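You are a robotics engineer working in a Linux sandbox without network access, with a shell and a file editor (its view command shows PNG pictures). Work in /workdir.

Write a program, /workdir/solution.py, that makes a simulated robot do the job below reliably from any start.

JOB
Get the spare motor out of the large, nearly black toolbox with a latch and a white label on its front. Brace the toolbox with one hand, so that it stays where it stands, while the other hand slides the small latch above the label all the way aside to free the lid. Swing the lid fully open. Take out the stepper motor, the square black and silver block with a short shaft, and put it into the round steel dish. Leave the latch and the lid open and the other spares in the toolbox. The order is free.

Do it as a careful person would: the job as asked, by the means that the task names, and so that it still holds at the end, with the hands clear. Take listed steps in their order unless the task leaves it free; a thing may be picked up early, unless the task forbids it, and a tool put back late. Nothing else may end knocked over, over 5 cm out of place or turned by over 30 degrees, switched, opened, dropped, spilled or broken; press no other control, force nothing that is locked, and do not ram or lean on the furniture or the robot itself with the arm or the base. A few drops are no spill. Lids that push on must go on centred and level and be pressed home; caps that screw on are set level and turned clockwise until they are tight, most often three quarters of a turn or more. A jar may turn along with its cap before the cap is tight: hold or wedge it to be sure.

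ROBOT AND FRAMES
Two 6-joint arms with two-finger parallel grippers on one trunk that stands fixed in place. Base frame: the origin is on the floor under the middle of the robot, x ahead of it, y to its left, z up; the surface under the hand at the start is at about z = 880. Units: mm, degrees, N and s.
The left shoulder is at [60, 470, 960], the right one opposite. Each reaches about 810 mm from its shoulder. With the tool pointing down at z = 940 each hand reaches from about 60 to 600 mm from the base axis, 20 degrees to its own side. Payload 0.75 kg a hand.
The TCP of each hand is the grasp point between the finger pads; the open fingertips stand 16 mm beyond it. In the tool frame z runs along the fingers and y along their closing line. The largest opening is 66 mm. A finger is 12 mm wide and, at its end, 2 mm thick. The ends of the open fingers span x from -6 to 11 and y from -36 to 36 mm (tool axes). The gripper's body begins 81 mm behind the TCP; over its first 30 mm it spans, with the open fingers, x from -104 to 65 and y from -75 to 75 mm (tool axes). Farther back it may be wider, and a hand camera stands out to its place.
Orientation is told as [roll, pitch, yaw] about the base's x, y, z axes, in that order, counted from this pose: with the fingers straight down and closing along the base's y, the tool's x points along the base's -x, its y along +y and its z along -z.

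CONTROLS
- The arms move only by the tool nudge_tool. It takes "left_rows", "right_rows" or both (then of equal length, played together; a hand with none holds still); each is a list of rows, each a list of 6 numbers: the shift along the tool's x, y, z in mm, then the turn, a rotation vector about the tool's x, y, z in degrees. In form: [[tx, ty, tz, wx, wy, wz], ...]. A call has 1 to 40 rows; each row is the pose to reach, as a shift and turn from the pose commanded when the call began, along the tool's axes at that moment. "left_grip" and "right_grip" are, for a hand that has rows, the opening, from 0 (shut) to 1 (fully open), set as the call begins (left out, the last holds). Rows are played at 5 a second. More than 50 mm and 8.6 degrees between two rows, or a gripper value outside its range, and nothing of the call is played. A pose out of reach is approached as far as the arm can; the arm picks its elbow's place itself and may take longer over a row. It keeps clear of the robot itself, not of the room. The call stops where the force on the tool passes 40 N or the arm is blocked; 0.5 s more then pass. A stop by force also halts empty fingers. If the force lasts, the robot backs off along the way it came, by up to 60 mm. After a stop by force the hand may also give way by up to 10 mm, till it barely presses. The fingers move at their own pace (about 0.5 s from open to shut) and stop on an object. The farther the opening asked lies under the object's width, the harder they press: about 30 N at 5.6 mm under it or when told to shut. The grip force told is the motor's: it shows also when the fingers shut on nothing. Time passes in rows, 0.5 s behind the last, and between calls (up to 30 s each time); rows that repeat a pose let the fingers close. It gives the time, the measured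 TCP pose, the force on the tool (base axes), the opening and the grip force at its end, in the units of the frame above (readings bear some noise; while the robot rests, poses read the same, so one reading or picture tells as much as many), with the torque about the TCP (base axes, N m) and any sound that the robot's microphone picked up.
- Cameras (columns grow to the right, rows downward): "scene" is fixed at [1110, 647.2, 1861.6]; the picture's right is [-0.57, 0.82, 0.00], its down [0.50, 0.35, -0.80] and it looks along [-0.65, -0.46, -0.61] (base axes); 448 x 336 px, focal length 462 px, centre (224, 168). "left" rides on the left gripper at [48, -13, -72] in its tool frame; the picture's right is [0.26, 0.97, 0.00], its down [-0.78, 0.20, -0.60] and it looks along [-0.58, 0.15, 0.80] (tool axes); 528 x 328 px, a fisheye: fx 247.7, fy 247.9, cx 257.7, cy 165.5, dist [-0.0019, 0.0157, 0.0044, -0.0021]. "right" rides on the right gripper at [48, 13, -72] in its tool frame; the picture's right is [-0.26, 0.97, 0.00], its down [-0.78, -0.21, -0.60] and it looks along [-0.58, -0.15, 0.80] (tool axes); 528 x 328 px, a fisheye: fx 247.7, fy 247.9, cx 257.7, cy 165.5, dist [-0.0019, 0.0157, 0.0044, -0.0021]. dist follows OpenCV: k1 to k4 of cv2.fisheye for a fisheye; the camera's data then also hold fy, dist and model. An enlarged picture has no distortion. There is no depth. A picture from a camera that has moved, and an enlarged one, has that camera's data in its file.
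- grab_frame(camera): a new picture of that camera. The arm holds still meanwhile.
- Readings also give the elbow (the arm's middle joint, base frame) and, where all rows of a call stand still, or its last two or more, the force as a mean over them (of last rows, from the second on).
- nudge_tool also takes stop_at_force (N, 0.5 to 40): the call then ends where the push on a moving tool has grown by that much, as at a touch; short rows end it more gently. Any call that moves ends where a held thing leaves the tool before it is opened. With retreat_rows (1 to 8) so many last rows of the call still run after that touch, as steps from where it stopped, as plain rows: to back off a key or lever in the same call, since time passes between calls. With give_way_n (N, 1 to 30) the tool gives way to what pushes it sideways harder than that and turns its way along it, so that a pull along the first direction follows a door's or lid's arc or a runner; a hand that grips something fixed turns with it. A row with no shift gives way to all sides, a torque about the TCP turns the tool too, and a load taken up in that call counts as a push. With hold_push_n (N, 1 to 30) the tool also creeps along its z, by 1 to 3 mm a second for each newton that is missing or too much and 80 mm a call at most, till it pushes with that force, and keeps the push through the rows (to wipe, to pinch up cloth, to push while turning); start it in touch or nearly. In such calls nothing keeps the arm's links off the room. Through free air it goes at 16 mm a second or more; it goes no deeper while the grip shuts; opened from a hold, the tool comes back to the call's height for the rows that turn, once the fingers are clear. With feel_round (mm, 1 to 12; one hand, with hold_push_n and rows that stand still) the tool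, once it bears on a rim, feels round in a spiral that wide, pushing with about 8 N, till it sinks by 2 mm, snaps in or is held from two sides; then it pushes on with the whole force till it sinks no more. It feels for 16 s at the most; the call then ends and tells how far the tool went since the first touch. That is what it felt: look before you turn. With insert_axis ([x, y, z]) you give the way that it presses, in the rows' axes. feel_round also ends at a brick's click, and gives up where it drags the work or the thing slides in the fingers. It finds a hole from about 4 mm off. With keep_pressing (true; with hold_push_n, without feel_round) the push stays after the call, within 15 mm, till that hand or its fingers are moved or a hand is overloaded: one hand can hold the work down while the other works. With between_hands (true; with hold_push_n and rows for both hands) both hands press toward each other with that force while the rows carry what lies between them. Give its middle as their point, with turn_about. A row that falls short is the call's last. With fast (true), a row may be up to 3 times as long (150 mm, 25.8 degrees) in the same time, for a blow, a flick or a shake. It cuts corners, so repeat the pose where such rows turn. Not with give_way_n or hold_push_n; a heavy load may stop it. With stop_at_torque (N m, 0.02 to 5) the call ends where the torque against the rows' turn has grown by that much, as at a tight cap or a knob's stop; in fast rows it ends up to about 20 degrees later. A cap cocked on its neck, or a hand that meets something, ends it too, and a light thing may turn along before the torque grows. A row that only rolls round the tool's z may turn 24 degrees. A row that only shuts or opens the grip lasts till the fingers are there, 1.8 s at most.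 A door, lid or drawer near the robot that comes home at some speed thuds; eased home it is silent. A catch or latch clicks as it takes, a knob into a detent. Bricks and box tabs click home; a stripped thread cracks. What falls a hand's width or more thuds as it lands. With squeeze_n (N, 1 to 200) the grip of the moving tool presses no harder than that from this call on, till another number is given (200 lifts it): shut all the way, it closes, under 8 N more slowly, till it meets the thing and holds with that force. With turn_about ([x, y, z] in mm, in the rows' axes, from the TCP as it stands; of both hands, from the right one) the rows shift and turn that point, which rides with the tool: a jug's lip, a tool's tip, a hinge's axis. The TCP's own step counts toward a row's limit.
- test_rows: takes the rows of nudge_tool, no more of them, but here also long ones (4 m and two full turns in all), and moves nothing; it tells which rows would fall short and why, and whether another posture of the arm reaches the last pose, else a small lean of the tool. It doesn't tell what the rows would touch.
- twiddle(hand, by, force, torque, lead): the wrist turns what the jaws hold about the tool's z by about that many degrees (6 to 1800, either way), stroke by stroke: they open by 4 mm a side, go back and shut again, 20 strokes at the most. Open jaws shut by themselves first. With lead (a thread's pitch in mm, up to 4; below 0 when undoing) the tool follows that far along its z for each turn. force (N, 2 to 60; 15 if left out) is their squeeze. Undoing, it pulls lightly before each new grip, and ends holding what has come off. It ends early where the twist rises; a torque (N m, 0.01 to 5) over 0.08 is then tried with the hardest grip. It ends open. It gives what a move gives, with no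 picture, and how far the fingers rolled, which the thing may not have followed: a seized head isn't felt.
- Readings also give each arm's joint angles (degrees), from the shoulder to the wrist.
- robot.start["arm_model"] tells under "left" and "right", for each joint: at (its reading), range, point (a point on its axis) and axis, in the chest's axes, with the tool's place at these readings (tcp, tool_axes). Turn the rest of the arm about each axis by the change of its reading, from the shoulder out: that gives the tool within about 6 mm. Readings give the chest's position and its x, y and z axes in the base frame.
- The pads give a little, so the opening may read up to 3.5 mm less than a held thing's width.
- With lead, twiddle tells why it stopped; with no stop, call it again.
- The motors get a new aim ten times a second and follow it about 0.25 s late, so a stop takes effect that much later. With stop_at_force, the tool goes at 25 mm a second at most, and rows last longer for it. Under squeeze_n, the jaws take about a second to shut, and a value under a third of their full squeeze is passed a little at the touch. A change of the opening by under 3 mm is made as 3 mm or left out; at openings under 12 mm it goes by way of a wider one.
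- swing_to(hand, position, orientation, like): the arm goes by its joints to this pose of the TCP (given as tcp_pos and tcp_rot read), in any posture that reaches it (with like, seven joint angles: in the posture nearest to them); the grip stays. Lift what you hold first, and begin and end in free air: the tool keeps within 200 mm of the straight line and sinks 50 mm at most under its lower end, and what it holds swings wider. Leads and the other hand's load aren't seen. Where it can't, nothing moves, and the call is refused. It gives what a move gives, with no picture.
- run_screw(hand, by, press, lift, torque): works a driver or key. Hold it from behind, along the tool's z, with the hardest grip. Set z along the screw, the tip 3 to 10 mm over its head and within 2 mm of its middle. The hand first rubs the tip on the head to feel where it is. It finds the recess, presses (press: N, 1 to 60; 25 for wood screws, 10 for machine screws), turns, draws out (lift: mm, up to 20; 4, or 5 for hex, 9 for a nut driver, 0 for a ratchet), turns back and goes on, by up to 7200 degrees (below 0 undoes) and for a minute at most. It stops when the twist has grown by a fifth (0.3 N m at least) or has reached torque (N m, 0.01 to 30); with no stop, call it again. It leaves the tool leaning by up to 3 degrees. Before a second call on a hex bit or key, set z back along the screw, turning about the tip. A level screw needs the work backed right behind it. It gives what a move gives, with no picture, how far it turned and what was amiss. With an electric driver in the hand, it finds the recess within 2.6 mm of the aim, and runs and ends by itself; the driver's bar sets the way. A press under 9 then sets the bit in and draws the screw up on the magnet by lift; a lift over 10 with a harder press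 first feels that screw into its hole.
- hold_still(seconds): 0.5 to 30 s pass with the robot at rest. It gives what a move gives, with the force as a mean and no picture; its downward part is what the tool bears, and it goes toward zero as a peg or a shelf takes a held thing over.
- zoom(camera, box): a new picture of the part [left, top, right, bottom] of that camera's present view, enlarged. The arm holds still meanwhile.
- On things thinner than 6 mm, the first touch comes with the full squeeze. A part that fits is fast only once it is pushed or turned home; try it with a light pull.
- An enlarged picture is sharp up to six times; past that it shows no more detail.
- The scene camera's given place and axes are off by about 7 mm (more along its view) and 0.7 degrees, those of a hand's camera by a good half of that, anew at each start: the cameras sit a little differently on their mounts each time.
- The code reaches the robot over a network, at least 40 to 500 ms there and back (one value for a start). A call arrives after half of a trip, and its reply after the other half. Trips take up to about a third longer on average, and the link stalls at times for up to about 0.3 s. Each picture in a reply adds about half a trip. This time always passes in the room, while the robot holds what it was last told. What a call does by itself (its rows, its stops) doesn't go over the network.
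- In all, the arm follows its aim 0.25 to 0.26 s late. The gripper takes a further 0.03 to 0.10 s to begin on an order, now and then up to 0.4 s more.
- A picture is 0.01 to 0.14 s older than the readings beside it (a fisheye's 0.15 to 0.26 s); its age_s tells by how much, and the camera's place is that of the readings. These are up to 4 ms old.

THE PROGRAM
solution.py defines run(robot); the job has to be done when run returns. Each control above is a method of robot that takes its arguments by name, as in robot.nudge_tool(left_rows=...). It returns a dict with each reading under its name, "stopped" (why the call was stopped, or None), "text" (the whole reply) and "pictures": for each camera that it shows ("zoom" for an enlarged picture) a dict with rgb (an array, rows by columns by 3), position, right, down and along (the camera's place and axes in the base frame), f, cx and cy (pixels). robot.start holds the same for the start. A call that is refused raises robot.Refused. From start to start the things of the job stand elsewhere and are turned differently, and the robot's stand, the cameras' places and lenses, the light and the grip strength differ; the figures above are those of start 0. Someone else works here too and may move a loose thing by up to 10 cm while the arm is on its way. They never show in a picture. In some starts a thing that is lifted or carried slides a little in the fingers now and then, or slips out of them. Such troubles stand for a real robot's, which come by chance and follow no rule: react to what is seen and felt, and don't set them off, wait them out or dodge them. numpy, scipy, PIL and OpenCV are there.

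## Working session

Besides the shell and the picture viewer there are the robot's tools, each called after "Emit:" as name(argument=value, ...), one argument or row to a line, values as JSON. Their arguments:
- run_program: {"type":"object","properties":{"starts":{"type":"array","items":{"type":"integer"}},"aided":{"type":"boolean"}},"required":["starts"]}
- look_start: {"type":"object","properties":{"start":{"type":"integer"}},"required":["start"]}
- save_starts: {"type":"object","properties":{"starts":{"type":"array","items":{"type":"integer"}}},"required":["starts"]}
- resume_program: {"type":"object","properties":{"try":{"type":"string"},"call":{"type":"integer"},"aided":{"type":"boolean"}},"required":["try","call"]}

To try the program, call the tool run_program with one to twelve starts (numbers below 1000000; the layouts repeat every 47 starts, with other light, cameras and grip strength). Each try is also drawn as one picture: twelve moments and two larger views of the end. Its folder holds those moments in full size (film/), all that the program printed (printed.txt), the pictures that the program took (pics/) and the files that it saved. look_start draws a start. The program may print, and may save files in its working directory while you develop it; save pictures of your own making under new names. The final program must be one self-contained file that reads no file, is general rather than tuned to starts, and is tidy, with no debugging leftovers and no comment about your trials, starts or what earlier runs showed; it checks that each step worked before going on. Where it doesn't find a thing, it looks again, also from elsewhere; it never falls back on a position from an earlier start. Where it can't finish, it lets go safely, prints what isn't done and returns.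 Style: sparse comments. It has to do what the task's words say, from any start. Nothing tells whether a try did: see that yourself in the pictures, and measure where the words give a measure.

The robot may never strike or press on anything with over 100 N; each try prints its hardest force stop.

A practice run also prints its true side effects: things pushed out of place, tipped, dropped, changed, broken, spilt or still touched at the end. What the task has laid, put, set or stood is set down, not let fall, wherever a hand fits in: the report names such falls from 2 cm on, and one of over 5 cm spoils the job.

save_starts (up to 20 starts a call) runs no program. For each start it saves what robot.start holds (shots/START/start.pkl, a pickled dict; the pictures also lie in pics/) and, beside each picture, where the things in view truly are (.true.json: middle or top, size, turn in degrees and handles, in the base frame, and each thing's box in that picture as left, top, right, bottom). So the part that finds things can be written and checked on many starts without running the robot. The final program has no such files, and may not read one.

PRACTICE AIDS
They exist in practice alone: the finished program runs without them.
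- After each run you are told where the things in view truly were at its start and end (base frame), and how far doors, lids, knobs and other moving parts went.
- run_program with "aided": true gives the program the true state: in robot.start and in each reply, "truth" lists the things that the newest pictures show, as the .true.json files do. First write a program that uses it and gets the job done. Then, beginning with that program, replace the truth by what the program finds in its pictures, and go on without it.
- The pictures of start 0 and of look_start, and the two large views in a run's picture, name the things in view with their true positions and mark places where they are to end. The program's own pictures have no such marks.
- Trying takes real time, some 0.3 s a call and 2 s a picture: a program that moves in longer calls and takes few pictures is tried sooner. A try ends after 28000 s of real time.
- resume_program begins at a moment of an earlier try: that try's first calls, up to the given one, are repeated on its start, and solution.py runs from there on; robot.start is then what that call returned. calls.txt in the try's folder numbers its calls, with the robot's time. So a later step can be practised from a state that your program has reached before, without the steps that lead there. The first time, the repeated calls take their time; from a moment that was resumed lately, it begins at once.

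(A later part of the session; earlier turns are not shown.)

```bash
cd /workdir && cat src/c_view.py src/d_hand.py
```

```text
# ---------------------------------------------------------------- pictures

def camera_pose(picture):
    axes = np.column_stack([picture["right"], picture["down"], picture["along"]])
    return pose(Rotation.from_matrix(axes).as_matrix(), picture["position"])


def pixel(picture, points):
    """Where points in the camera's own frame fall in its whole picture, fisheye or not."""
    p = np.asarray(points, float)
    off = np.hypot(p[..., 0], p[..., 1]) + 1e-9
    scale = np.arctan2(off, p[..., 2]) / off if picture.get("model") == "fisheye" else 1 / np.maximum(p[..., 2], 1)
    return p[..., :2] * (picture["f"] * scale)[..., None] + (picture["cx"], picture["cy"])


def ramp(value, low, high):
    return np.clip((value - low) / (high - low), 0, 1)


class View:
    """A picture without distortion, and the pose of the camera that took it."""

    def __init__(self, picture, camera):
        self.rgb = np.asarray(picture["rgb"]).astype(np.float32)
        self.f, self.centre = picture["f"], np.array([picture["cx"], picture["cy"]]) - 0.5
        self.camera = camera
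        self.size = np.array(self.rgb.shape[1::-1])
        self.light = cv2.GaussianBlur(self.rgb.mean(2), (0, 0), 0.8)
        self.tone = np.log(self.light + 12)
        soft = cv2.GaussianBlur(self.rgb, (0, 0), 1.2) + 8
        self.warmth = np.log(soft[..., 0] / soft[..., 2])
        self.hidden = np.zeros(self.light.shape, np.uint8)

    def project(self, points):
        p = (np.asarray(points, float) - self.camera[:3, 3]) @ self.camera[:3, :3]
        return self.centre + self.f * p[..., :2] / np.maximum(p[..., 2:], 1)

    def rays(self, uv):
        d = (np.asarray(uv, float) - self.centre) / self.f
        return np.concatenate([d, np.ones_like(d[..., :1])], -1) @ self.camera[:3, :3].T

    def on_level(self, uv, height):
        d = self.rays(uv)
        return self.camera[:3, 3] + d * (height - self.camera[2, 3]) / d[..., 2:]

    def scale(self, point):
        """Pixels to a millimetre at this point."""
        return self.f / max((point - self.camera[:3, 3]) @ self.camera[:3, 2], 1)

    def sample(self, image, uv):
        flat = np.asarray(uv, np.float32).reshape(-1, 2)
        padded = np.resize(flat, (-(-len(flat) // 1024), 1024, 2))
        values = cv2.remap(image, padded, None, cv2.INTER_LINEAR, borderMode=cv2.BORDER_REPLICATE)
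        return values.ravel()[:len(flat)].reshape(np.shape(uv)[:-1])

    def at(self, image, points, unseen):
        """What an image of this view holds at points in the room."""
        uv = self.project(points)
        return np.where(self.shows(uv), self.sample(image, uv), unseen)

    def against_wood(self):
        """Tone and warmth, counted from those of the bare table: the warm, bright part of the picture."""
        seen = self.hidden == 0
        tone, warmth = self.tone[seen], self.warmth[seen]
        bright = tone > np.percentile(tone, 97) - 0.6
        bare = bright & (warmth >= np.percentile(warmth[bright], 85) - 0.12)
        return self.tone - np.median(tone[bare]), self.warmth - np.median(warmth[bare])

    def woody(self):
        tone, warmth = self.against_wood
        return ramp(warmth, -0.2, -0.08) * ramp(tone, -0.8, -0.5)

    def glow(self):
        """Brightness, with what is greyer than wood toned down."""
        return self.light * np.exp(np.clip(self.against_wood[1], -0.4, 0))

    def silver(self):
        """Brightness, with what is greyer than wood toned up."""
        return self.light * np.exp(-2.5 * np.clip(self.against_wood[1], -0.25, 0.05))

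    def shows(self, uv):
        return ((uv > 1) & (uv < self.size - 2)).all(-1) & (self.sample(self.hidden, uv) == 0)

    def hide(self, points, margin=0):
        """Leave out what lies behind the convex hull of these points."""
        hull = cv2.convexHull(np.clip(self.project(points), -9000, 9000).round().astype(np.int32))
        cv2.fillConvexPoly(self.hidden, hull, 255)
        if margin:
            cv2.polylines(self.hidden, [hull], True, 255, 2 * int(margin))

    def normals(self, edges):
        """Picture points of model edges, and unit normals toward their brighter side."""
        uv = self.project(edges[:, 0])
        along = unit(self.project(edges[:, 0] + edges[:, 1]) - uv + 1e-9)
        normal = np.stack([-along[:, 1], along[:, 0]], -1)
        side = ((self.project(edges[:, 0] + edges[:, 2]) - uv) * normal).sum(-1)
        return uv, normal * np.where(side < 0, -1, 1)[:, None]

    def match(self, edges, reach, contrast, cue):
        """Look across each edge for a step up in the image named by cue; "relief" takes a step either way.
        Gives points, normals and which were found."""
        uv, normal = self.normals(edges)
        offsets = np.arange(-reach - 2, reach + 2.1, 0.5)
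        lines = uv[:, None] + offsets[:, None] * normal[:, None]
        profile = self.sample(self.light if cue == "relief" else getattr(self, cue), lines)
        step = profile[:, 6:] - profile[:, :-6]
        step = np.abs(step) if cue == "relief" else step
        offsets, rows = offsets[3:-3], np.arange(len(uv))
        relative = step / ((profile[:, 6:] + profile[:, :-6]) / 2 + 12)
        weight = self.shows(lines[:, 3:-3]) * (1 - 0.4 * (offsets / (reach + 1)) ** 2)
        k = 1 + np.argmax((np.sqrt(np.maximum(step, 0) * np.maximum(relative, 0)) * weight)[:, 1:-1], 1)
        a, b, c = step[rows, k - 1], step[rows, k], step[rows, k + 1]
        at = offsets[k] + 0.25 * np.clip((a - c) / np.minimum(a - 2 * b + c, -1e-6), -2, 2)
        found = (relative[rows, k] > contrast) & self.shows(uv) & (weight[rows, k] > 0)
        return uv + at[:, None] * normal, normal, found


def edge(a, b, brighter, count):
    """Samples of a straight edge: rows of point, direction and the way to its brighter side."""
    a, b = np.asarray(a, float), np.asarray(b, float)
    t = (np.arange(count) + 1.0)[:, None] / (count + 1)
    return np.stack([a + t * (b - a), np.tile(unit(b - a), (count, 1)), np.tile(unit(brighter), (count, 1))], 1)


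def outline(points, counts):
    """Edges of a flat polygon that is brighter than what is around it."""
    middle = np.mean(points, 0)
    return np.concatenate([edge(a, b, middle - (a + b) / 2, n) for a, b, n in zip(points, np.roll(points, -1, 0), counts)])


def circle(radius, height, count):
    out = np.array([heading(a) for a in np.linspace(0, 360, count, endpoint=False)])
    return np.stack([radius * out + height * Z, np.cross(Z, out), out], 1)


def cuboid_edges(low, high, spacing):
    """The twelve edges of a dark cuboid."""
    middle = np.add(low, high) / 2
    return np.concatenate([edge(a, b, np.sign((a + b) / 2 - middle), max(1, round(np.abs(b - a).max() / spacing)))
                           for a, b in itertools.combinations(corners(low, high), 2) if np.count_nonzero(a - b) == 1])


def moved(T, edges):
    out = edges @ T[:3, :3].T
    out[:, 0] += T[:3, 3]
    return out


def on_steps(view, edges, contrast, within, cue):
    """For each edge, whether it shows and whether it lies on a step in the picture."""
    target, _, found = view.match(edges, round(2 * within), contrast, cue)
    uv = view.project(edges[:, 0])
    return view.shows(uv), found & (np.linalg.norm(target - uv, axis=1) < within)


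def fit_edges(view, model, x, spread, reaches, contrast, within=1.5, cue="light"):
    """Fit the parameters of model(x) -> edges to the picture; spread is how far each may be from zero.
    Gives the parameters, and which edges show and which fit."""
    x, prior = np.array(x, float), np.diag(1 / np.square(spread))
    for reach in reaches:
        target, normal, found = view.match(model(x), max(2, round(reach)), contrast, cue)
        if found.sum() < 6:
            break

        def misses(x):
            return ((view.project(model(x)[:, 0]) - target) * normal).sum(1)[found]

        for leeway in (0.9, 0.6, 0.4, 0.3):
            r = misses(x)
            J = np.stack([(misses(x + d) - r) / 0.01 for d in 0.01 * np.eye(len(x))], 1)
            w = 1 / (1 + (r / max(0.6, leeway * reach)) ** 2) ** 2 / max(1, reach / 3) ** 2
            x -= np.linalg.solve(J.T @ (w[:, None] * J) + prior, J.T @ (w * r) + prior @ x)
    return x, *on_steps(view, model(x), contrast, within, cue)


def share(shown, good):
    return good.sum() / (shown.sum() + 0.3 * (~shown).sum() + 1)


def nudged(T, x):
    """A pose shifted by x[:3] and turned by x[3:] about its own origin."""
    return pose(turn(x[3:6]) @ T[:3, :3], T[:3, 3] + x[:3])


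# ---------------------------------------------------------------- hands

TIP_X, TIP_Z = 3.75, 16.0
TIP = np.array([TIP_X, 0, TIP_Z])
HAND_PARTS = (((-22, -75, -103), (22, 75, -72)), ((-32, -75, -101), (32, 75, -88)), ((-110, -25, -140), (-35, 25, -96)),
              ((38, -23, -92), (65, 23, -72)), ((-35, -35, -215), (35, 35, -103)))
LINK_RADIUS = 40.0
PARKED = np.array([0, -19, 91, 0, 109, 0.0])


def finger_section(back, side, opening=OPEN):
    """Corners of a finger's cross-section, so far behind its tip."""
    low, high = -1.3 - 0.339 * back, 8.8 + 0.205 * back + 0.4 * min(max(back - 50, 0), 20)
    inner, outer = opening / 2 + 0.09 * back, opening / 2 + min(1.6 + 0.424 * back, 27)
    return np.array([[x, side * y, TIP_Z - back] for x, y in ((low, inner), (high, inner), (high, outer), (low, outer))])


def finger_outline():
    parts = []
    for side in (-1, 1):
        tip, base = finger_section(0, side), finger_section(24, side)
        parts += [edge(tip[0], base[0], -X, 14), edge(tip[0], tip[1], Z, 10), edge(tip[2], base[2], X, 14)]
    return np.concatenate(parts)


def finger_hulls(opening):
    return [np.r_[finger_section(a, side, opening), finger_section(b, side, opening)]
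            for side in (-1, 1) for a, b in ((0, 50), (50, 70), (70, 80))]


@functools.lru_cache(None)
def hand_points(opening):
    points = [finger_section(back, side, opening) for side in (-1, 1) for back in range(0, 89, 4)]
    for low, high in HAND_PARTS:
        lattice = grid(*(np.linspace(a, b, int((b - a) / 18) + 2) for a, b in zip(low, high)))
        points.append(lattice[((lattice == low) | (lattice == high)).any(1)])
    return np.concatenate(points)


class Hand(Arm):
    """An arm with its gripper's shape and its camera."""

    def __init__(self, robot, name):
        super().__init__(robot, name)
        self.lens = robot.start["pictures"][name]
        self.camera = self.mount = inv(self.reading) @ camera_pose(self.lens)
        self.calibrated, self.cargo = False, np.zeros((0, 3))
        free = np.zeros(self.lens["rgb"].shape[:2], np.uint8)
        free[1:-1, 20:-20] = 255
        for hull in finger_hulls(OPEN):
            between = np.concatenate([a + t * (hull - a) for a in hull for t in (0, 0.5)])
            cv2.fillConvexPoly(free, cv2.convexHull(pixel(self.lens, apply(inv(self.camera), between)).astype(np.int32)), 0)
        self.field = cv2.distanceTransform(free, cv2.DIST_L2, 3)

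    def blocks(self, q=None):
        """The arm as obstacles."""
        elbow, wrist, T = self.links(self.q if q is None else q)
        T, r = self.as_true(T), LINK_RADIUS
        reach = self.opening / 2
        parts = [block(T, low, high) for low, high in HAND_PARTS]
        parts += [block(T, (-14, -reach - 16, -20), (16, reach + 16, 16)), block(T, (-28, -reach - 27, -72), (31, reach + 27, -20))]
        for a, b in ((self.shoulder, elbow), (elbow, wrist)):
            along = unit(b - a)
            across = unit(np.cross(along, Z + 1e-3 * X))
            parts.append(block(pose(np.column_stack([along, across, np.cross(along, across)]), a), (-r, -r, -r), (310 + r, r, r)))
        return parts

    def clearance(self, q, obstacles, opening=None, behind=None):
        """Least distance from the obstacles and the table of the arm and its cargo, or of what lies behind the tips."""
        elbow, wrist, T = self.links(q)
        points = np.r_[hand_points(round(self.opening if opening is None else opening)), self.cargo]
        points = apply(self.as_true(T), points if behind is None else points[points[:, 2] < TIP_Z - behind])
        spine = elbow + np.linspace(0, 1, 9)[:, None] * (wrist - elbow)
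        points, radius = np.r_[points, spine], np.r_[np.zeros(len(points)), np.full(len(spine), LINK_RADIUS)]
        return (np.minimum(distances(points, obstacles), points[:, 2] - TABLE) - radius).min()

    def room(self, poses, obstacles, opening=None, behind=None):
        return min(self.clearance(self.posture(T), obstacles, opening, behind) for T in poses)

    def swing(self, a, b, pace):
        """Joint positions from a to b, eased at both ends."""
        far = sum(gap(self.fk(a + t * (b - a)), self.fk(a + (t + 0.25) * (b - a)))[0] for t in (0, 0.25, 0.5, 0.75))
        n = int(1.5 * max(far, 6 * np.abs(b - a).max()) / pace) + 2
        return [a + (b - a) * t * t * (3 - 2 * t) for t in np.arange(1, n + 1) / n]

    def routes(self, start, goal):
        """Lists of postures to go by: none, raised ones, the parked one, and last some drawn by lot."""
        up, lot = np.array([0, -1, 0.25, 0, 0, 0]), np.random.default_rng(0)
        for a, b in sorted(itertools.product((0, 12, 25, 45), repeat=2), key=sum):
            yield [start + a * up] * (a > 0) + [goal + b * up] * (b > 0)
        for a in (12, 25):
            yield [start + a * up, PARKED, goal + a * up]
        for _ in range(25):
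            yield [np.clip(q + lot.uniform((-15, -45, -15, 0, -20, 0), (15, 0, 25, 0, 20, 0)), JOINT_LOW + 20, JOINT_HIGH - 5) for q in (start, goal)]

    def travel(self, goal, obstacles, pace=40.0):
        """Go to a posture through free air. Near its ends, a path need only have about as much room as they have."""
        ends = [(self.clearance(q, obstacles), self.fk(q)[:3, 3]) for q in (self.q, goal)]
        best, to_beat = None, 10
        for k, route in enumerate(self.routes(self.q, goal)):
            stops = [self.q, *route, goal]
            path = [q for a, b in zip(stops, stops[1:]) for q in self.swing(a, b, pace)]
            rooms, tips = np.array([self.clearance(q, obstacles) for q in path]), np.array([self.fk(q)[:3, 3] for q in path])
            needed = np.min([room - 2 + 0.2 * np.linalg.norm(tips - tip, axis=1) for room, tip in ends], 0)
            room = (rooms + np.maximum(0, 18 - needed))[rooms < needed].min(initial=50)
            if room > to_beat:
                best, to_beat = path, room + 4
            if to_beat > (48 if k < 17 else 22):
                break
        if best is None:
            raise NoWay(f"the {self.name} hand finds no free way")
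        self.drive(best)

    def hide_from(self, view):
        for frame, half in self.blocks():
            points = apply(inv(frame), corners(-half, half))
            if (apply(inv(view.camera), points)[:, 2] > 20).all():
                view.hide(points)

    def sees(self, tool, points):
        """How far inside the camera's free field, in pixels, the points lie with the tool at this pose."""
        uv = pixel(self.lens, apply(inv(tool @ self.camera), points))
        u, v = np.clip(uv, 0, np.array(self.field.shape[::-1]) - 1).astype(int).T
        return self.field[v, u].min(0)

    def look(self, points, margin=0.15, hide=True):
        """An enlarged picture of these points."""
        uv = pixel(self.lens, apply(inv(self.tool @ self.camera), points))
        size = np.array(self.lens["rgb"].shape[1::-1])
        middle, half = (uv.max(0) + uv.min(0)) / 2, np.maximum(np.ptp(uv, axis=0) * (0.5 + margin), 44)
        low = np.clip(middle - half, 0, size - 88)
        high = np.clip(middle + half, low + 88, size)
        reply = self.robot.zoom(camera=self.name, box=[float(v) for v in (*low, *high)])
        picture = reply["pictures"]["zoom"]
        self.reading = camera_pose(picture) @ inv(self.mount)
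        self.q = self.ik(self.reading, self.q)
        view = View(picture, self.tool @ self.camera)
        for hull in (finger_hulls(self.width) + [self.cargo] * bool(len(self.cargo))) * hide:
            view.hide(apply(self.tool, hull), 3 + view.f / 150)
        if DEBUG: keep(self, view, reply)
        return view

    def look_around(self):
        return self.look(apply(self.tool @ self.camera, [[-200, -70, 100], [200, 70, 100]]), 0)

    def calibrate(self):
        """Find where the camera sits on its mount from the open fingertips, seen against the table."""
        outline = finger_outline()
        view = self.look(apply(self.tool, outline[:, 0]), 0.2, hide=False)
        view.camera = self.camera
        uv, normal = view.normals(outline)
        guesses = grid(range(-10, 11), range(-10, 11), range(-10, 11, 2)) @ self.camera[:3, :3].T
        uv = view.project(outline[::2, 0] - guesses[:, None])
        step = view.sample(view.tone, uv + 4 * normal[::2]) - view.sample(view.tone, uv - 4 * normal[::2])
        start = np.r_[guesses[np.clip(step, -0.3, 0.6).sum(1).argmax()], 0, 0, 0]
        x, _, good = fit_edges(view, lambda x: moved(self.camera @ inv(nudged(self.camera, x)), outline),
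                               start, [5, 5, 5, 0.1, 0.1, 0.1], (8, 4, 2), 0.3)
        if DEBUG: print('calib', self.name, x[:3].round(1), good.reshape(2, -1).mean(1))
        if good.reshape(2, -1).mean(1).min() > 0.85:
            self.camera, self.calibrated = nudged(self.camera, x), True
```

```bash
cd /workdir && cat src/e_things.py src/f_motor.py
```

```text
# ---------------------------------------------------------------- the toolbox (x along it, front toward -y)

BODY = ((-115, -63, 0), (115, 67, 88))
LID = ((-115, -63, 88), (115, 67, 105))
LID_OUTLINE = ((-115, -63, 88), (115, 67, 98))
WALLS = (((-115, -63, 0), (-112, 67, 88)), ((112, -63, 0), (115, 67, 88)), ((-115, -63, 0), (115, -60, 88)),
         ((-115, 64, 0), (115, 67, 88)), ((-7, -63, 0), (-3, 67, 66)))
FLOOR = 3.0
FITTINGS = ((-86, -78, 73), (37, -63, 96))
HINGE = np.array([0, 69.6, 88])
LABEL = np.array([[-35, -63.2, 53.6], [35, -63.2, 53.6], [35, -63.2, 33.6], [-35, -63.2, 33.6]])
RIDGE_HALF, LATCH_TRAVEL, LID_OPEN = 2.2, 26.0, 96.0
BENCH = grid(np.arange(180, 760, 12), np.arange(-450, 560, 12), [TABLE])
BACKDROP = [block(pose(), low, (1200, y, z)) for low, y, z in  # the printer's open door, the printer, low clutter
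            (((650, -900, TABLE), -285, 1260), ((780, -900, TABLE), 100, 1300), ((715, -900, TABLE), 700, 945))]
REVERSED = flat_pose(0, 4, 180, 0)


def near(T, reach, step=12):
    offsets = grid(np.arange(-reach, reach + 1, step), np.arange(-reach, reach + 1, step), [0])
    return (*T[:2, 3], TABLE) + offsets[np.linalg.norm(offsets, axis=1) <= reach + step / 2]


def lid_pose(angle):
    return placed(turn(-angle * X), HINGE, HINGE)


def box_edges(lid, spacing):
    return np.r_[cuboid_edges(*BODY, spacing), moved(lid_pose(lid), cuboid_edges(*LID_OUTLINE, spacing))]


def box_corners(lid):
    return np.r_[corners(*BODY), apply(lid_pose(lid), corners(*LID))]


def silhouette(view, box, lid):
    edges = box_edges(lid, 9)
    solids = [block(np.eye(4), *BODY), block(lid_pose(lid), *LID_OUTLINE)]
    return edges[~blocked(apply(inv(box), view.camera[:3, 3]), edges[:, 0] + 1.5 * edges[:, 2], solids)]


def search_box(view, lid, places, yaws):
    """The likeliest poses of a dark shape like the toolbox, best first."""
    tone = view.against_wood[0]
    unlike = np.maximum(view.woody, ramp(tone, -0.3, 0))
    edges = box_edges(lid, 55) if lid else cuboid_edges(BODY[0], LID_OUTLINE[1], 45)
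    core = grid(np.linspace(-90, 90, 5), (-38, 0, 42), (30, 70))
    places = places[view.at(unlike, places + 50 * Z, 0) < 0.8]
    found = []
    for yaw in yaws * bool(len(places)):
        R = turn(yaw * Z)
        inside, outside, middle = (view.at(unlike, places[:, None] + points @ R.T, unseen) for points, unseen in
                                   ((edges[:, 0] - 11 * edges[:, 2], 0.1), (edges[:, 0] + 13 * edges[:, 2], 0), (core, 0.2)))
        score = (outside * (1 - inside)).mean(1) - 0.8 * inside.mean(1) - 0.5 * middle.mean(1)
        found += [(score[k], flat_pose(*places[k, :2], yaw)) for k in np.argsort(-score)[:3]]
    best = []
    for _, box in sorted(found, key=lambda item: -item[0]):
        if all(gap(box, other)[0] > 40 or abs(wrap(yaw_of(box) - yaw_of(other), 180)) > 25 for other in best):
            best.append(box)
    return best[:3]


def fit_box(view, box, lid):
    """Fit the toolbox's outline. Gives the share of the outline that is seen and fits, and the pose."""
    middle = pose(p=(0, 0, 60))
    start, x, scale = box @ middle, np.zeros(6), view.scale(box[:3, 3])
    for reaches in ((28, 20), (14, 9), (6, 4)):
        edges = moved(inv(middle), silhouette(view, nudged(start, x) @ inv(middle), lid))
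        x, shown, good = fit_edges(view, lambda x: moved(nudged(start, x), edges), x, [40, 40, 20, 1.2, 1.2, 10],
                                   scale * np.array(reaches), 0.18, max(1.5, 3 * scale), "glow")
    return share(shown, good), nudged(start, x) @ inv(middle)


def box_evidence(view, box, lid):
    """How much of the outline lies on a step from dark to bright, less what has wood on its inside."""
    edges = moved(box, silhouette(view, box, lid))
    good = on_steps(view, edges, 0.18, max(1.5, 3 * view.scale(box[:3, 3])), "glow")[1]
    return good.sum() - 2 * view.at(view.woody, edges[:, 0] - 7 * edges[:, 2], 0).sum()


def fit_body(view, box, lid, pivot):
    """Fit the outline of the open toolbox's body, given the true height of a point in it."""
    start, x, scale = pose(box[:3, :3], pivot), np.zeros(6), view.scale(pivot)
    solids, edges = [block(box, *BODY), block(box @ lid_pose(lid), *LID)], moved(box, cuboid_edges(*BODY, 4))
    clear = [~blocked(view.camera[:3, 3], edges[:, 0] + d * edges[:, 2], solids) for d in (1.5, 7)]
    edges = moved(inv(start), edges[clear[0] & clear[1]])
    x, shown, good = fit_edges(view, lambda x: moved(nudged(start, x), edges), x, [12, 12, 0.05, 0.12, 0.12, 4],
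                               scale * np.array([13, 9, 5, 3, 2]), 0.18, max(1.5, 1.5 * scale), "glow")
    return good.sum() / (shown.sum() + 8), nudged(start, x) @ inv(start) @ box


def find_box(view, lid, places, yaws):
    fits = [fit_box(view, box, lid) for box in search_box(view, lid, places, list(yaws))]
    return max(fits, key=lambda fit: fit[0], default=(0.0, None))


def levelled(view, seen):
    """A thing's pose on the table, with the camera turned so that the thing stands level."""
    seen = placed(turn(np.degrees(np.cross(seen[:3, 2], Z))), view.camera[:3, 3], view.camera[:3, 3]) @ seen
    return flat_pose(*seen[:2, 3], yaw_of(seen))


def label_evidence(view, box):
    """Above zero where the label is seen in its place, below where it should be and is not."""
    middle = apply(box, LABEL.mean(0))
    on, beside = (view.at(view.tone, apply(box, grid(xs, [-63], (40, 44, 48))), np.nan)
                  for xs in (np.arange(-24, 25, 8), (-85, -70, -55, 55, 70, 85)))
    if unit(view.camera[:3, 3] - middle) @ -box[:3, 1] < 0.25 or np.isnan(on).mean() > 0.3 or np.isnan(beside).mean() > 0.6:
        return 0.0
    return np.nanpercentile(on, 70) - np.nanmedian(beside) - 0.55


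def find_label(view, box):
    """The toolbox's pose as its label shows it, or None."""
    want = view.project(apply(box, LABEL))
    area = cv2.contourArea(want.astype(np.float32))
    low, high = np.percentile(view.tone, [10, 99.5])
    quads = []
    for level in (0.3, 0.45, 0.6, 0.75, 0.88):
        bright = ((view.tone > low + level * (high - low)) & (view.hidden == 0)).astype(np.uint8)
        for contour in cv2.findContours(bright, cv2.RETR_LIST, cv2.CHAIN_APPROX_SIMPLE)[0]:
            hull = cv2.convexHull(contour)
            if len(hull) >= 4 and 0.4 * area < cv2.contourArea(contour) < 2.5 * area:
                quad = cv2.approxPolyN(hull, 4).reshape(-1, 2).astype(float)
                quads += [np.roll(q, k, 0) for q in (quad, quad[::-1]) for k in range(4) if len(q) == 4]
    quads.sort(key=lambda q: np.abs(q - q.mean(0) - want + want.mean(0)).mean())
    middle = LABEL.mean(0)
    label, shape = box @ pose(p=middle), LABEL - middle
    edges = outline(shape, (24, 12, 24, 12))
    starts = [least_squares(lambda x: np.r_[(view.project(apply(nudged(label, x), shape)) - quad).ravel(), x[3:] / 3], np.zeros(6)).x
              for quad in quads[:4]]
    for x, reaches in [(x, (6, 3, 2)) for x in starts] + [(np.zeros(6), (24, 12, 6, 3, 2))]:
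        x, shown, good = fit_edges(view, lambda x: moved(nudged(label, x), edges), x, [200, 200, 200, 8, 8, 8], reaches, 0.25)
        if good.sum() > 0.88 * shown.sum() and min(side.sum() for side in np.split(good, (24, 36, 60))) >= 3:
            return nudged(label, x) @ pose(p=-middle)
    return None


def latch_scores(view, box, offsets):
    def at(image, points):
        return view.at(image, apply(box, offsets[:, None, None] * X + points), np.nan)

    score = 0
    for x, y, low, high in ((-11, -73.5, 74, 94), (11, -73.5, 74, 94), (-11, -69.5, 78, 91), (-2.2, -73.5, 76, 90), (-2.2, -78.5, 76, 90),
                            (2.2, -78.5, 76, 90)):
        line = grid([x], [y], np.arange(low, high))
        aside = 1.5 * X / np.linalg.norm(np.diff(view.project(apply(box, [line[0], line[0] + X])), axis=0))
        score += np.minimum(np.abs(np.nan_to_num(at(view.tone, line + aside) - at(view.tone, line - aside)).mean(1)), 0.2)
    for z in (73, 94.5):
        line = grid(np.arange(-10, 11), [-73.5], [z])
        score += np.minimum(np.abs(np.nan_to_num(at(view.tone, line + 1.5 * Z) - at(view.tone, line - 1.5 * Z))), 0.25).mean(1)
    face = at(view.tone / 2 - 2 * view.warmth, np.r_[grid(np.arange(-10, 11), [-73.5], np.arange(75, 96, 2)), grid([-11], [-72, -71], np.arange(75, 95))])
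    return score + np.nan_to_num(np.clip(face - np.nanmedian(face), -0.3, 0.3)).mean(1)


def latch_offset(view, box):
    """How far the latch stands aside, from the edges of its paler, bluer plate and of its thumb ridge."""
    offsets = np.arange(-2, LATCH_TRAVEL + 3, 0.25)
    return offsets[latch_scores(view, box, offsets).argmax()]


# ---------------------------------------------------------------- the dish

DISH_RADIUS, DISH_HEIGHT, DISH_FLOOR = 75.0, 42.0, 11.0


def search_rim(view, place):
    """The place near this one where the dish's rim meets the most contrast."""
    spots, rim = np.concatenate([near(pose(p=place), 30, 3) + dz * Z for dz in (-11, 0, 11)]), circle(DISH_RADIUS, DISH_HEIGHT, 48)
    aside = max(2.5, 1.5 / view.scale(place)) * rim[:, 2]
    tone, warmth = (view.at(image, spots[:, None] + rim[:, 0] + aside, np.nan) - view.at(image, spots[:, None] + rim[:, 0] - aside, np.nan)
                    for image in (view.tone, view.warmth))
    return spots[np.nan_to_num(np.clip(np.abs(tone) + 2 * warmth, 0, 0.4), nan=0.15).mean(1).argmax()]


def find_dish(view, places):
    """A grey round thing with the dish's rim. Gives the share of the rim that fits, and the dish's place."""
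    tone, warmth = view.against_wood
    steel = ramp(-warmth, 0.06, 0.22) * ramp(tone, -1.0, -0.6)
    inside = np.concatenate([circle(r, DISH_HEIGHT, n)[:, 0] for r, n in ((20, 6), (42, 12), (62, 18))])
    around = circle(DISH_RADIUS + 17, DISH_HEIGHT, 24)[:, 0]
    score = view.at(steel, places[:, None] + inside, 0.3).mean(1) - view.at(steel, places[:, None] + around, 0.2).mean(1)
    rim, fits = circle(DISH_RADIUS - 0.5, DISH_HEIGHT, 72), [(0.0, None)]
    for _ in range(4):
        place = places[score.argmax()]
        if score.max() < 0.22:
            break
        score[np.linalg.norm(places - place, axis=1) < 45] = 0
        scale = view.scale(place)
        for start, reaches in ((pose(p=place), (14, 8, 4, 2)), (pose(p=search_rim(view, place)), (6, 4, 2))):
            x, shown, good = fit_edges(view, lambda x: moved(nudged(start, x), rim), np.zeros(6), [40, 40, 6, 1, 1, 0.1],
                                       scale * np.array(reaches), 0.08, max(1.5, 2.5 * scale), "relief")
            fits.append((share(shown, good), nudged(start, x)))
    return max(fits, key=lambda fit: fit[0])


# ---------------------------------------------------------------- the motor (origin in its face, z along its shaft)

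MOTOR = ((-17.5, -17.5, -36), (17.5, 17.5, 0))
MOTOR_BLACK = ((-17, -17, -35.8), (17, 17, -7))
MOTOR_HULL = np.r_[corners(*MOTOR), [[0, 0, 22]]]
MOTOR_MIDDLE = np.array([0, 0, -18.0])


def face_edges(count):
    return np.concatenate([moved(pose(turn(a * Z)), edge((17.7, -15, 0), (17.7, 15, 0), -X, count)) for a in (0, 90, 180, 270)])


def side_edges(long, short):
    """What shines on a lying motor: the upper side of its cap, and its shaft."""
    cap = outline(np.array([[-16.5, 17.5, 0], [16.5, 17.5, 0], [16.5, 17.5, -7], [-16.5, 17.5, -7]]), (long, short) * 2)
    return np.concatenate([cap, *(edge((2.5 * k, 0, 6), (2.5 * k, 0, 22), -k * X, long) for k in (-1, 1))])


def peaks(scores, places, yaws, period, count):
    """Poses at the highest of the scores by yaw and place, kept apart."""
    for _ in range(count):
        i, k = np.unravel_index(scores.argmax(), scores.shape)
        yield pose(turn(yaws[i] * Z), places[k])
        far = np.linalg.norm(places - places[k], axis=1)
        scores -= 0.15 * (far < 14) + 9 * np.outer(np.abs(wrap(yaws - yaws[i], period)) < 14, far < 5)


def search_silver(view, places, edges, period):
    """The likeliest poses at these places of a silver shape, given by five edge samples for each of its sides."""
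    shine, yaws, scores = np.log(view.silver + 12), np.arange(0, period, 9), []
    for yaw in yaws:
        inside, outside = (view.at(shine, places[:, None] + (edges[:, 0] + d * edges[:, 2]) @ turn(yaw * Z).T, np.nan) for d in (3, -3))
        sides = np.nan_to_num(np.clip(inside - outside, -0.3, 0.6), nan=0.15).reshape(len(places), -1, 5).mean(2)
        scores.append(sides.mean(1) + sides.min(1))
    return list(peaks(np.array(scores), places, yaws, period, 10))


def fit_face(view, face):
    edges, scale = face_edges(16), view.scale(face[:3, 3])
    x, shown, good = fit_edges(view, lambda x: moved(nudged(face, x), edges), np.zeros(6), [12, 12, 12, 1.0, 1.0, 8],
                               scale * np.array([4, 2.5, 1.2, 0.8]), 0.15, max(1.5, 0.5 * scale), "silver")
    face = nudged(face, x)
    tones = view.at(view.light, apply(face, np.r_[0.55 * edges[:, 0], 0.8 * edges[:, 0]]), -1)
    return share(shown, good) * ramp(np.percentile(tones[tones >= min(tones.max(), 0)], 80), 25, 55), face


def tilt_of(motor):
    return math.degrees(math.acos(np.clip(motor[2, 2], -1, 1)))


def lying(motor):
    return tilt_of(motor) > 15


def leaning(motor):
    return lying(motor) and abs(tilt_of(motor) - 90) > 6


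def resting(middle, yaw, tilt):
    """The motor's pose, tipped so far from upright, with its middle here."""
    return placed(turn(yaw * Z) @ turn(tilt * X), MOTOR_MIDDLE, middle)


def black_outlines(view, motor):
    """Two outlines of a lying motor's black part: all of it, and its upper side alone, as the others may mirror the table."""
    eye, edges = apply(inv(motor), view.camera[:3, 3]), cuboid_edges(*MOTOR_BLACK, 3)
    capped, upper = edges[:, 0, 2] == MOTOR_BLACK[1][2], edges[:, 0, 1] == MOTOR_BLACK[1][1]
    beside = edges[:, 0] + 1.5 * edges[:, 2]
    shown, outer = ~blocked(eye, beside, [block(np.eye(4), *MOTOR)], 1), ~blocked(eye, beside, [block(np.eye(4), *MOTOR_BLACK)])
    edges[capped, 2] = Z
    return edges[shown & (capped | outer)], edges[upper] * [[1, 1, 1], [1, 1, 1], [1, 0, 1]]


def fit_side(view, motor, edges):
    """Fit an outline of a lying motor; the fit counts for less without the silver cap at its end."""
    middle, scale, slack = pose(p=MOTOR_MIDDLE), view.scale(motor[:3, 3]), 12 if leaning(motor) else 0.5
    start, edges = motor @ middle, moved(inv(middle), edges)
    x, shown, good = fit_edges(view, lambda x: moved(nudged(start, x), edges), np.zeros(6), [15, 15, 4, slack, slack, 8],
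                               scale * np.array([9, 5, 2.5, 1.5]), 0.18, max(1.5, 1.2 * scale))
    motor = nudged(start, x) @ inv(middle)
    cap, black, behind = (np.log(np.median(view.at(view.silver, apply(motor, grid(range(-12, 13, 3), [17], [z])), 0)) + 12)
                          for z in (-3.5, -20, -39.5))
    return share(shown, good) * (0.6 + 0.4 * ramp(cap - behind, 0, 0.15)) * ramp(cap - black, 0.1, 0.4), motor


def dark_patches(view, middles):
    """The places where a small dark block best stands out from a bright ground."""
    dark = ramp(-view.against_wood[0], 0.45, 0.9)
    inside, around = (view.at(dark, middles[:, None] + circle(r, 17, 16)[:, 0], unseen).mean(1) for r, unseen in ((12, 0), (32, 0.3)))
    return [spot[:3, 3] for spot in peaks((inside - around)[None], middles, np.zeros(1), 360, 4)]


def middle_height(tilt):
    return 18 * (abs(math.cos(math.radians(tilt))) + math.sin(math.radians(tilt)))


def find_standing(view, floors, expected):
    """The motor upright at one of these places. Gives the share of its face's outline that fits, and its pose."""
    return max((fit_face(view, face) for face in search_silver(view, floors + 36 * Z, face_edges(5), 90) + expected), key=lambda fit: fit[0])


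def fit_cap(view, motor):
    """Fit the cap and the shaft of a lying motor."""
    edges, scale = side_edges(12, 3), view.scale(motor[:3, 3])
    edges = edges[~blocked(apply(inv(motor), view.camera[:3, 3]), edges[:, 0] + Y, [block(np.eye(4), *MOTOR)], 1)]
    x, shown, good = fit_edges(view, lambda x: moved(nudged(motor, x), edges), np.zeros(6), [12, 12, 4, 2, 2, 8],
                               scale * np.array([3, 2, 1.2, 0.8]), 0.15, max(1.5, 0.8 * scale), "silver")
    motor = nudged(motor, x)
    cap, black = (np.log(np.median(view.at(view.silver, apply(motor, grid(range(-12, 13, 3), [17], [z])), 0)) + 12) for z in (-3.5, -20))
    return share(shown, good) * ramp(cap - black, 0.1, 0.4), motor


def find_lying_in_box(view, floors, expected):
    """On the toolbox's dark floor, only the silver parts of a lying motor show."""
    lain = resting(np.zeros(3), 0, 90)
    motors = [middle @ lain for middle in search_silver(view, floors + 18 * Z, moved(lain, side_edges(5, 5)), 360)]
    return max((fit_cap(view, motor) for motor in motors + expected), key=lambda fit: fit[0])


def find_lying(view, floors, yaws, tilt):
    motors = [resting(middle, yaw, tilt) for middle in dark_patches(view, floors + middle_height(tilt) * Z) for yaw in yaws]
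    return max((fit_side(view, motor, edges) for motor in motors for edges in black_outlines(view, motor)), key=lambda fit: fit[0])


def find_in_box(view, floors):
    """A lying motor's upper side is square too, so a fair fit of cap and shaft goes before one of the face."""
    upright, on_side = find_standing(view, floors, []), find_lying_in_box(view, floors, [])
    return on_side if on_side[0] > max(0.6, upright[0] - 0.15) else upright


def find_in_open(view, floors):
    """The motor on the table or in the dish: upright, on a side, or leaning against the dish's wall."""
    quality, motor = find_standing(view, floors, [])
    bright = np.median(view.at(view.against_wood[0], apply(motor, 0.7 * face_edges(5)[:, 0]), 0)) > -0.5
    fits, unboxed, dished = [(quality * bright, motor)], floors[:, 2] != TABLE + FLOOR, floors[:, 2] == TABLE + DISH_FLOOR
    for where, tilt, doubt in ((unboxed, 90, 0.08), (dished, 65, 0.14), (dished, 35, 0.16)):
        if where.any():
            quality, motor = find_lying(view, floors[where], range(0, 360, 15), tilt)
            fits.append((quality - doubt, motor))
    return max(fits, key=lambda fit: fit[0])


def find_again(view, floors, motor, boxed):
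    """The motor in the stance that it is known to have."""
    if not lying(motor):
        return find_standing(view, floors, [motor])
    if boxed:
        return find_lying_in_box(view, floors, [motor])
    return find_lying(view, floors, yaw_of(motor) + np.array([-8, 0, 8]), tilt_of(motor))
```

```bash
cd /workdir && sed -n 1,320p src/g_job.py
```

```text
# ---------------------------------------------------------------- the bench

BOX_LOOKOUTS = ((250, 270, 45), (200, 340, 30), (250, 230, 62), (330, 330, 50))  # camera x, y to its own side, azimuth
DISH_LOOKOUTS = ((220, 340, 0), (200, 230, 30), (330, 330, 50))


def tight(room, least, ample):
    return math.inf if room < least else 4 * max(0.0, (ample - room) / (ample - least)) ** 2


def least_costly(options, extra):
    """Of (cost, plan) pairs, the one whose cost and further cost, dearer to reckon, sum least."""
    best = (math.inf, None)
    for cost, plan in sorted(options, key=lambda option: option[0]):
        if cost >= best[0]:
            break
        best = min(best, (cost + extra(plan), plan), key=lambda option: option[0])
    return best


class Bench:
    """Both hands, and what is known of the things before them."""

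    def __init__(self, robot):
        self.robot = robot
        self.hands = self.right, self.left = Hand(robot, "right"), Hand(robot, "left")
        self.right.partner, self.left.partner = self.left, self.right
        self.box = self.dish = self.table_edge = self.spots = None
        self.lid, self.label, self.setbacks, self.views = 0.0, 0.0, 0, []
        self.chance = np.random.default_rng(0)
        self.retreat = None

    def box_blocks(self, hollow=False):
        if self.box is None:
            return []
        return [*(block(self.box, *part) for part in (*(WALLS if hollow else [BODY]), FITTINGS)), block(self.box @ lid_pose(self.lid), *LID)]

    def dish_blocks(self, hollow=False):
        if self.dish is None:
            return []
        r = DISH_RADIUS
        if hollow:
            return [block(self.dish @ pose(turn(a * Z)), (r - 8, -20, 0), (r, 20, DISH_HEIGHT)) for a in range(0, 360, 30)]
        return [block(self.dish @ pose(turn(a * Z)), (-r, -r / 2, 0), (r, r / 2, DISH_HEIGHT)) for a in (0, 45, 90, 135)]

    def around(self):
        return BACKDROP + self.dish_blocks()

    def obstacles(self, hand):
        return self.box_blocks() + self.around() + hand.partner.blocks()

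    def shaken(self, options):
        """After setbacks the costs are shaken, so that another way gets its turn."""
        return [(cost + 0.7 * np.clip(self.setbacks - 1, 0, 4) * self.chance.random(), plan) for cost, plan in options]

    def cheapest(self, options, extra, what):
        cost, plan = least_costly(self.shaken(options), extra)
        if DEBUG: print('plan', what, round(cost, 1))
        if plan is None:
            raise NoWay(f"found no way {what}")
        return plan

    def go(self, hand, target, opening=OPEN, pace=40.0):
        if not len(hand.cargo):
            hand.opening = opening
        goal = hand.posture(target)
        if goal is None:
            raise NoWay(f"the {hand.name} hand cannot reach")
        hand.travel(goal, self.obstacles(hand), pace)

    def withdraw(self):
        """Take a hand that is close to things out again, by the way noted for it."""
        if self.retreat:
            hand, poses = self.retreat
            self.retreat = None
            hand.move(*poses, pace=8, load=0)

    def park(self, hand):
        if not len(hand.cargo):
            hand.opening = OPEN
        if np.abs(hand.q - PARKED).max() > 5:
            hand.travel(PARKED, self.obstacles(hand))

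    def look(self, hand, points, margin):
        view = hand.look(points, margin)
        hand.partner.hide_from(view)
        return view

    def scene_view(self):
        reply = self.robot.grab_frame(camera="scene")
        view = View(reply["pictures"]["scene"], camera_pose(reply["pictures"]["scene"]))
        for hand in self.hands:
            hand.hide_from(view)
        if DEBUG: keep(None, view, reply)
        return view

    def anchor(self, hand, view, known, seen):
        """Take the hand's true pose from where it sees a thing whose pose is known."""
        tool = known @ inv(seen) @ hand.tool
        far, angle = gap(tool, hand.reading)
        if DEBUG: print('  anchor', hand.name, (tool - hand.tool)[:3, 3].round(1), rotvec(tool[:3, :3] @ hand.tool[:3, :3].T).round(1), round(far), round(angle))
        if far > 60 or angle > 14:
            raise Lost("a thing is no longer where it was")
        hand.locate(tool)
        view.camera = hand.tool @ hand.camera

    def fix_on_outline(self, hand, least=0.5):
        view = self.look(hand, apply(self.box, box_corners(self.lid)), 0.25)
        quality, seen = find_box(view, self.lid, near(self.box, 60, 10), yaw_of(self.box) + np.arange(-12, 13, 4))
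        if DEBUG: print('  outline', round(quality, 2))
        if quality < least:
            raise Lost("the toolbox is not where it was")
        self.anchor(hand, view, self.box, seen)
        return view

    def fix_from_around(self, hand):
        """A side that is seen edge-on mirrors the table, so a poor fit of the outline is tried again from nearby."""
        start, back = hand.tool, -heading(hand.bearing(self.box[:3, 3]))
        aside = np.cross(Z, back)
        for shift in (50 * back + 20 * Z, 70 * Z + 20 * back, *(80 * k * aside + 30 * (back + Z) for k in (1, -1))):
            with contextlib.suppress(Lost):
                return self.fix_on_outline(hand, 0.6)
            with contextlib.suppress(NoWay):
                self.go(hand, shifted(start, shift))
        return self.fix_on_outline(hand)

    def calibrate(self, hand):
        for change in (0, 22, -22):
            if not hand.calibrated:
                if change:
                    hand.travel(PARKED + (change, 0, 0, 0, 0, 0), self.obstacles(hand))
                hand.calibrate()

    # ---- finding the toolbox and the dish

    def look_out(self, x, y, azimuth):
        for hand in self.hands:
            hand.locate(hand.reading)
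            self.go(hand, placed(aimed(azimuth * hand.side, 62), hand.camera[:3, 3], (x, 30 - y * hand.side, 1300)))
        views = [(hand.look_around(), hand) for hand in self.hands]
        self.views += [view for view, _ in views]
        return views

    def sight_box(self, view, hand, lids):
        """The toolbox as one camera has it: the view, and for each lid angle the fit's quality, pose and evidence."""
        if self.box is None or lids == [0]:
            places, yaws = BENCH[BENCH[:, 0] > 270], range(0, 180, 8)
        else:
            places, yaws = near(self.box, 150), yaw_of(self.box) + np.arange(-40, 41, 8)
        fits = [find_box(view, lid, places, yaws) for lid in lids]
        quality, box = max(fits, key=lambda fit: fit[0])
        if quality > 0.45 and hand:
            view = self.look(hand, apply(box, box_corners(max(lids))), 0.15)
            fits = [max(fit_box(view, box, lid), find_box(view, lid, near(box, 48), yaw_of(box) + np.arange(-8, 9, 8)),
                        key=lambda fit: fit[0]) for lid in lids]
        if DEBUG: print('  sight', hand and hand.name, [round(float(v[0]), 2) for v in fits], [round(box_evidence(view, v[1], l)) for v, l in zip(fits, lids) if v[0]], box is not None and (box[:3, 3].round().tolist(), round(yaw_of(box))))
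        return view, {lid: (quality, box, box_evidence(view, box, lid) if quality else 0) for lid, (quality, box) in zip(lids, fits)}

    def settle_box(self, sightings, lids):
        lid = max(lids, key=lambda lid: sum(max(fits[lid][2], 0) for _, fits in sightings) + {0: 25, LID_OPEN: 45}.get(lid, 0))
        quality, best, _ = max((fits[lid] for _, fits in sightings), key=lambda fit: fit[0])
        if quality < 0.62:
            return False
        boxes, weights, label = [], [], 0.0
        for view, fits in sightings:
            quality, box, _ = fits[lid]
            if quality > 0.58 and gap(box, best)[0] < 80 and abs(wrap(yaw_of(box) - yaw_of(best), 180)) < 15:
                box = box if box[:3, 0] @ best[:3, 0] > 0 else box @ REVERSED
                label += label_evidence(view, box) - label_evidence(view, box @ REVERSED)
                boxes.append(levelled(view, box))
                weights.append(quality - 0.5)
        box = boxes[0]
        for k in range(1, len(boxes)):
            box = blend(box, boxes[k], weights[k] / sum(weights[:k + 1]))
        if DEBUG: print('  label', round(label, 1), len(boxes), 'lid', lid)
        self.box, self.lid, self.label = box @ REVERSED if lids == [0] and label < 0 else box, lid, abs(label)
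        return True

    def find_front(self):
        """Face a long side of the toolbox, to tell by the label whether it is the front."""
        eyes = [((x / 120) ** 2 + ((abs(y) - 260) / 60) ** 2, apply(self.box, (x, y, 270)))
                for x, y in grid((-120, 0, 120), (-260, -200, 200, 260))]
        points = np.r_[corners(*BODY), grid(np.arange(-85, 86, 34), (-63, 67), [44])]
        view = self.fix_from_around(self.take_viewpoint(apply(self.box, points), eyes)[0])
        label = label_evidence(view, self.box) - label_evidence(view, self.box @ REVERSED)
        if DEBUG: print('  front', round(label, 2))
        if abs(label) < 0.25:
            raise Lost("did not find the toolbox's label")
        self.box = self.box if label > 0 else self.box @ REVERSED

    def sight_dish(self, view, hand):
        quality, dish = find_dish(view, BENCH[distances(BENCH, self.box_blocks()) > 45])
        if quality > 0.3 and hand:
            view = self.look(hand, apply(dish, circle(DISH_RADIUS, DISH_HEIGHT, 8)[:, 0]), 0.5)
            view.hide(apply(self.box, corners(BODY[0], LID[1])))
            quality, dish = find_dish(view, near(dish, 40, 6))
        if DEBUG: print('  dish', hand and hand.name, round(quality, 2), dish is not None and dish[:3, 3].round())
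        return quality, dish

    def settle_dish(self, sightings, least):
        quality, dish = max(sightings, key=lambda fit: fit[0])
        if quality > least:
            self.dish = flat_pose(*np.mean([d[:2, 3] for q, d in sightings if q > least - 0.1 and gap(d, dish)[0] < 70], 0), 0)
        return quality > least

    def settle_edge(self):
        """Where the table begins in front of the robot."""
        xs, ys = np.arange(150, 330, 5), np.arange(-300, 400, 10)
        shares = [view.at(view.woody, grid(xs, ys, [TABLE]), 0).reshape(len(xs), -1).mean(1) for view in self.views]
        self.table_edge = np.median([xs[np.argmax(share >= 0.5 * share.max())] for share in shares])

    def survey(self, lids):
        """Find the toolbox, with its lid at one of these angles, and the dish. Any but the first angle is checked from all lookouts."""
        self.views, self.spots, sightings = [], None, []
        for k, lookout in enumerate(np.roll(BOX_LOOKOUTS, -(self.setbacks // 3), 0)):
            views = self.look_out(*lookout)
            sightings += [self.sight_box(view, hand, lids) for view, hand in views]
            found = self.settle_box(sightings, lids)
            if k == 0 and not (found and self.lid == lids[0]):
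                sightings.append(self.sight_box(self.scene_view(), None, lids))
                found = self.settle_box(sightings, lids)
            if found and self.lid == lids[0]:
                break
        if not found:
            raise Failed("did not find the toolbox")
        dishes = [self.sight_dish(view, hand) for view, hand in views]
        for lookout in DISH_LOOKOUTS:
            if self.settle_dish(dishes, 0.68):
                break
            dishes += [self.sight_dish(view, hand) for view, hand in self.look_out(*lookout)]
        else:
            if not self.settle_dish(dishes + [self.sight_dish(self.scene_view(), None)], 0.5):
                raise Failed("did not find the dish")
        self.settle_edge()
        if lids == [0] and self.label < 0.45 + 0.3 * self.setbacks:
            self.find_front()

    def take_viewpoint(self, points, eyes):
        """Bring a hand to where these points show, and give it and its pose; eyes are (cost, place of the camera)."""
        options = []
        for hand, (cost, eye) in itertools.product(self.hands, eyes):
            for aside, dip, roll in itertools.product((-40, 0, 40), (30, 45, 60, 75, 90), range(-135, 136, 45)):
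                T = placed(aimed(hand.bearing(eye) + aside, dip, roll), hand.camera[:3, 3], eye)
                effort = hand.effort([T])
                if effort < math.inf:
                    options.append((cost + effort + tight(hand.sees(T, points), 2, 30) + (roll / 150) ** 2 + (aside / 80) ** 2, (hand, T)))
        things = self.box_blocks() + self.around()
        hand, T = self.cheapest(options, lambda plan: tight(plan[0].room([plan[1]], things), 35, 70), "to get a view")
        self.park(hand.partner)
        self.go(hand, T)
        return hand, T


# ---------------------------------------------------------------- latch and lid

LATCH_LINE = np.array([0, -72.8, 85.0])
BRACE_FORCE, LEAST_COUNTER = 28.0, 3.0
BRACE_STANCES = {(58, 0): 0.6, (66, 0): 0.0, (74, 0): 0.0,  # dip and roll: cost
                 **{(dip, roll): cost for dip, cost in ((12, 3.0), (20, 1.8), (28, 0.8), (32, 0.6), (36, 0.4), (45, 0.2)) for roll in (-90, 90)}}
OVERLOAD = 37.0


def latch_tip(R):
    """The opening and the point of the tool to push the latch with. Fingers that lie along the front are kept close together."""
    opening = OPEN if R[1, 1] < 0.7 else 22.0
    return opening, np.array([-1.3, opening / 2, TIP_Z])


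def lowest_tip(R):
    """The opening and the point of the tool to press with: both tips together, or the back of the lower one.
    The fingers' narrow sides are slippery."""
    if abs(R[2, 1]) < 0.1:
        return 0.0, TIP
    return OPEN, TIP - np.sign(R[2, 1]) * (OPEN / 2 + 1) * Y


class Brace:
    """A hand that presses on the lid and meets a push along a direction."""

    def __init__(self, hand, tip, direction):
        self.hand, self.tip, self.direction, self.rest = hand, tip, direction, hand.q
        self.press, self.counter = BRACE_FORCE, LEAST_COUNTER

    def lean(self, part=1.0):
        """Only the soft joints push back; shoulder and elbow are stiff enough."""
        give = self.hand.give(self.rest, self.tip)
        self.hand.hold(self.rest, -part * (self.press * give @ Z + self.counter * give @ self.direction * (1, 0, 0, 1, 0, 1)))

    def bear_down(self):
        """Press harder in steps, and less hard after a force stop."""
        self.counter = LEAST_COUNTER
        while True:
            try:
                for part in (0.3, 0.6, 1):
                    self.lean(part)
                    self.rest = self.hand.q if part == 0.3 else self.rest
                break
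            except Stopped:
                self.press -= 2
                if self.press < 12:
                    raise
        if DEBUG: print('   bear', round(self.press), round(self.hand.q[2]), self.hand.force, self.drift().round(1), true_box())
        self.rest = self.hand.q

    def drift(self):
        return apply(self.hand.fk(self.hand.q), self.tip) - apply(self.hand.fk(self.rest), self.tip)

    def holds(self):
        drift = self.drift()
        return drift[2] > -4 and np.linalg.norm(drift) < 14

    def meet(self, push):
        """An arm that is prone to force stops is moved only for a large change."""
        counter = np.clip(0.4 * push + 0.7 * max(0.0, self.drift() @ self.direction - 0.7) * (push > 0), LEAST_COUNTER, 12)
        if abs(counter - self.counter) > (6 if self.press < BRACE_FORCE or self.hand.q[2] < 45 else 2):
            self.counter = counter
            self.lean()
```

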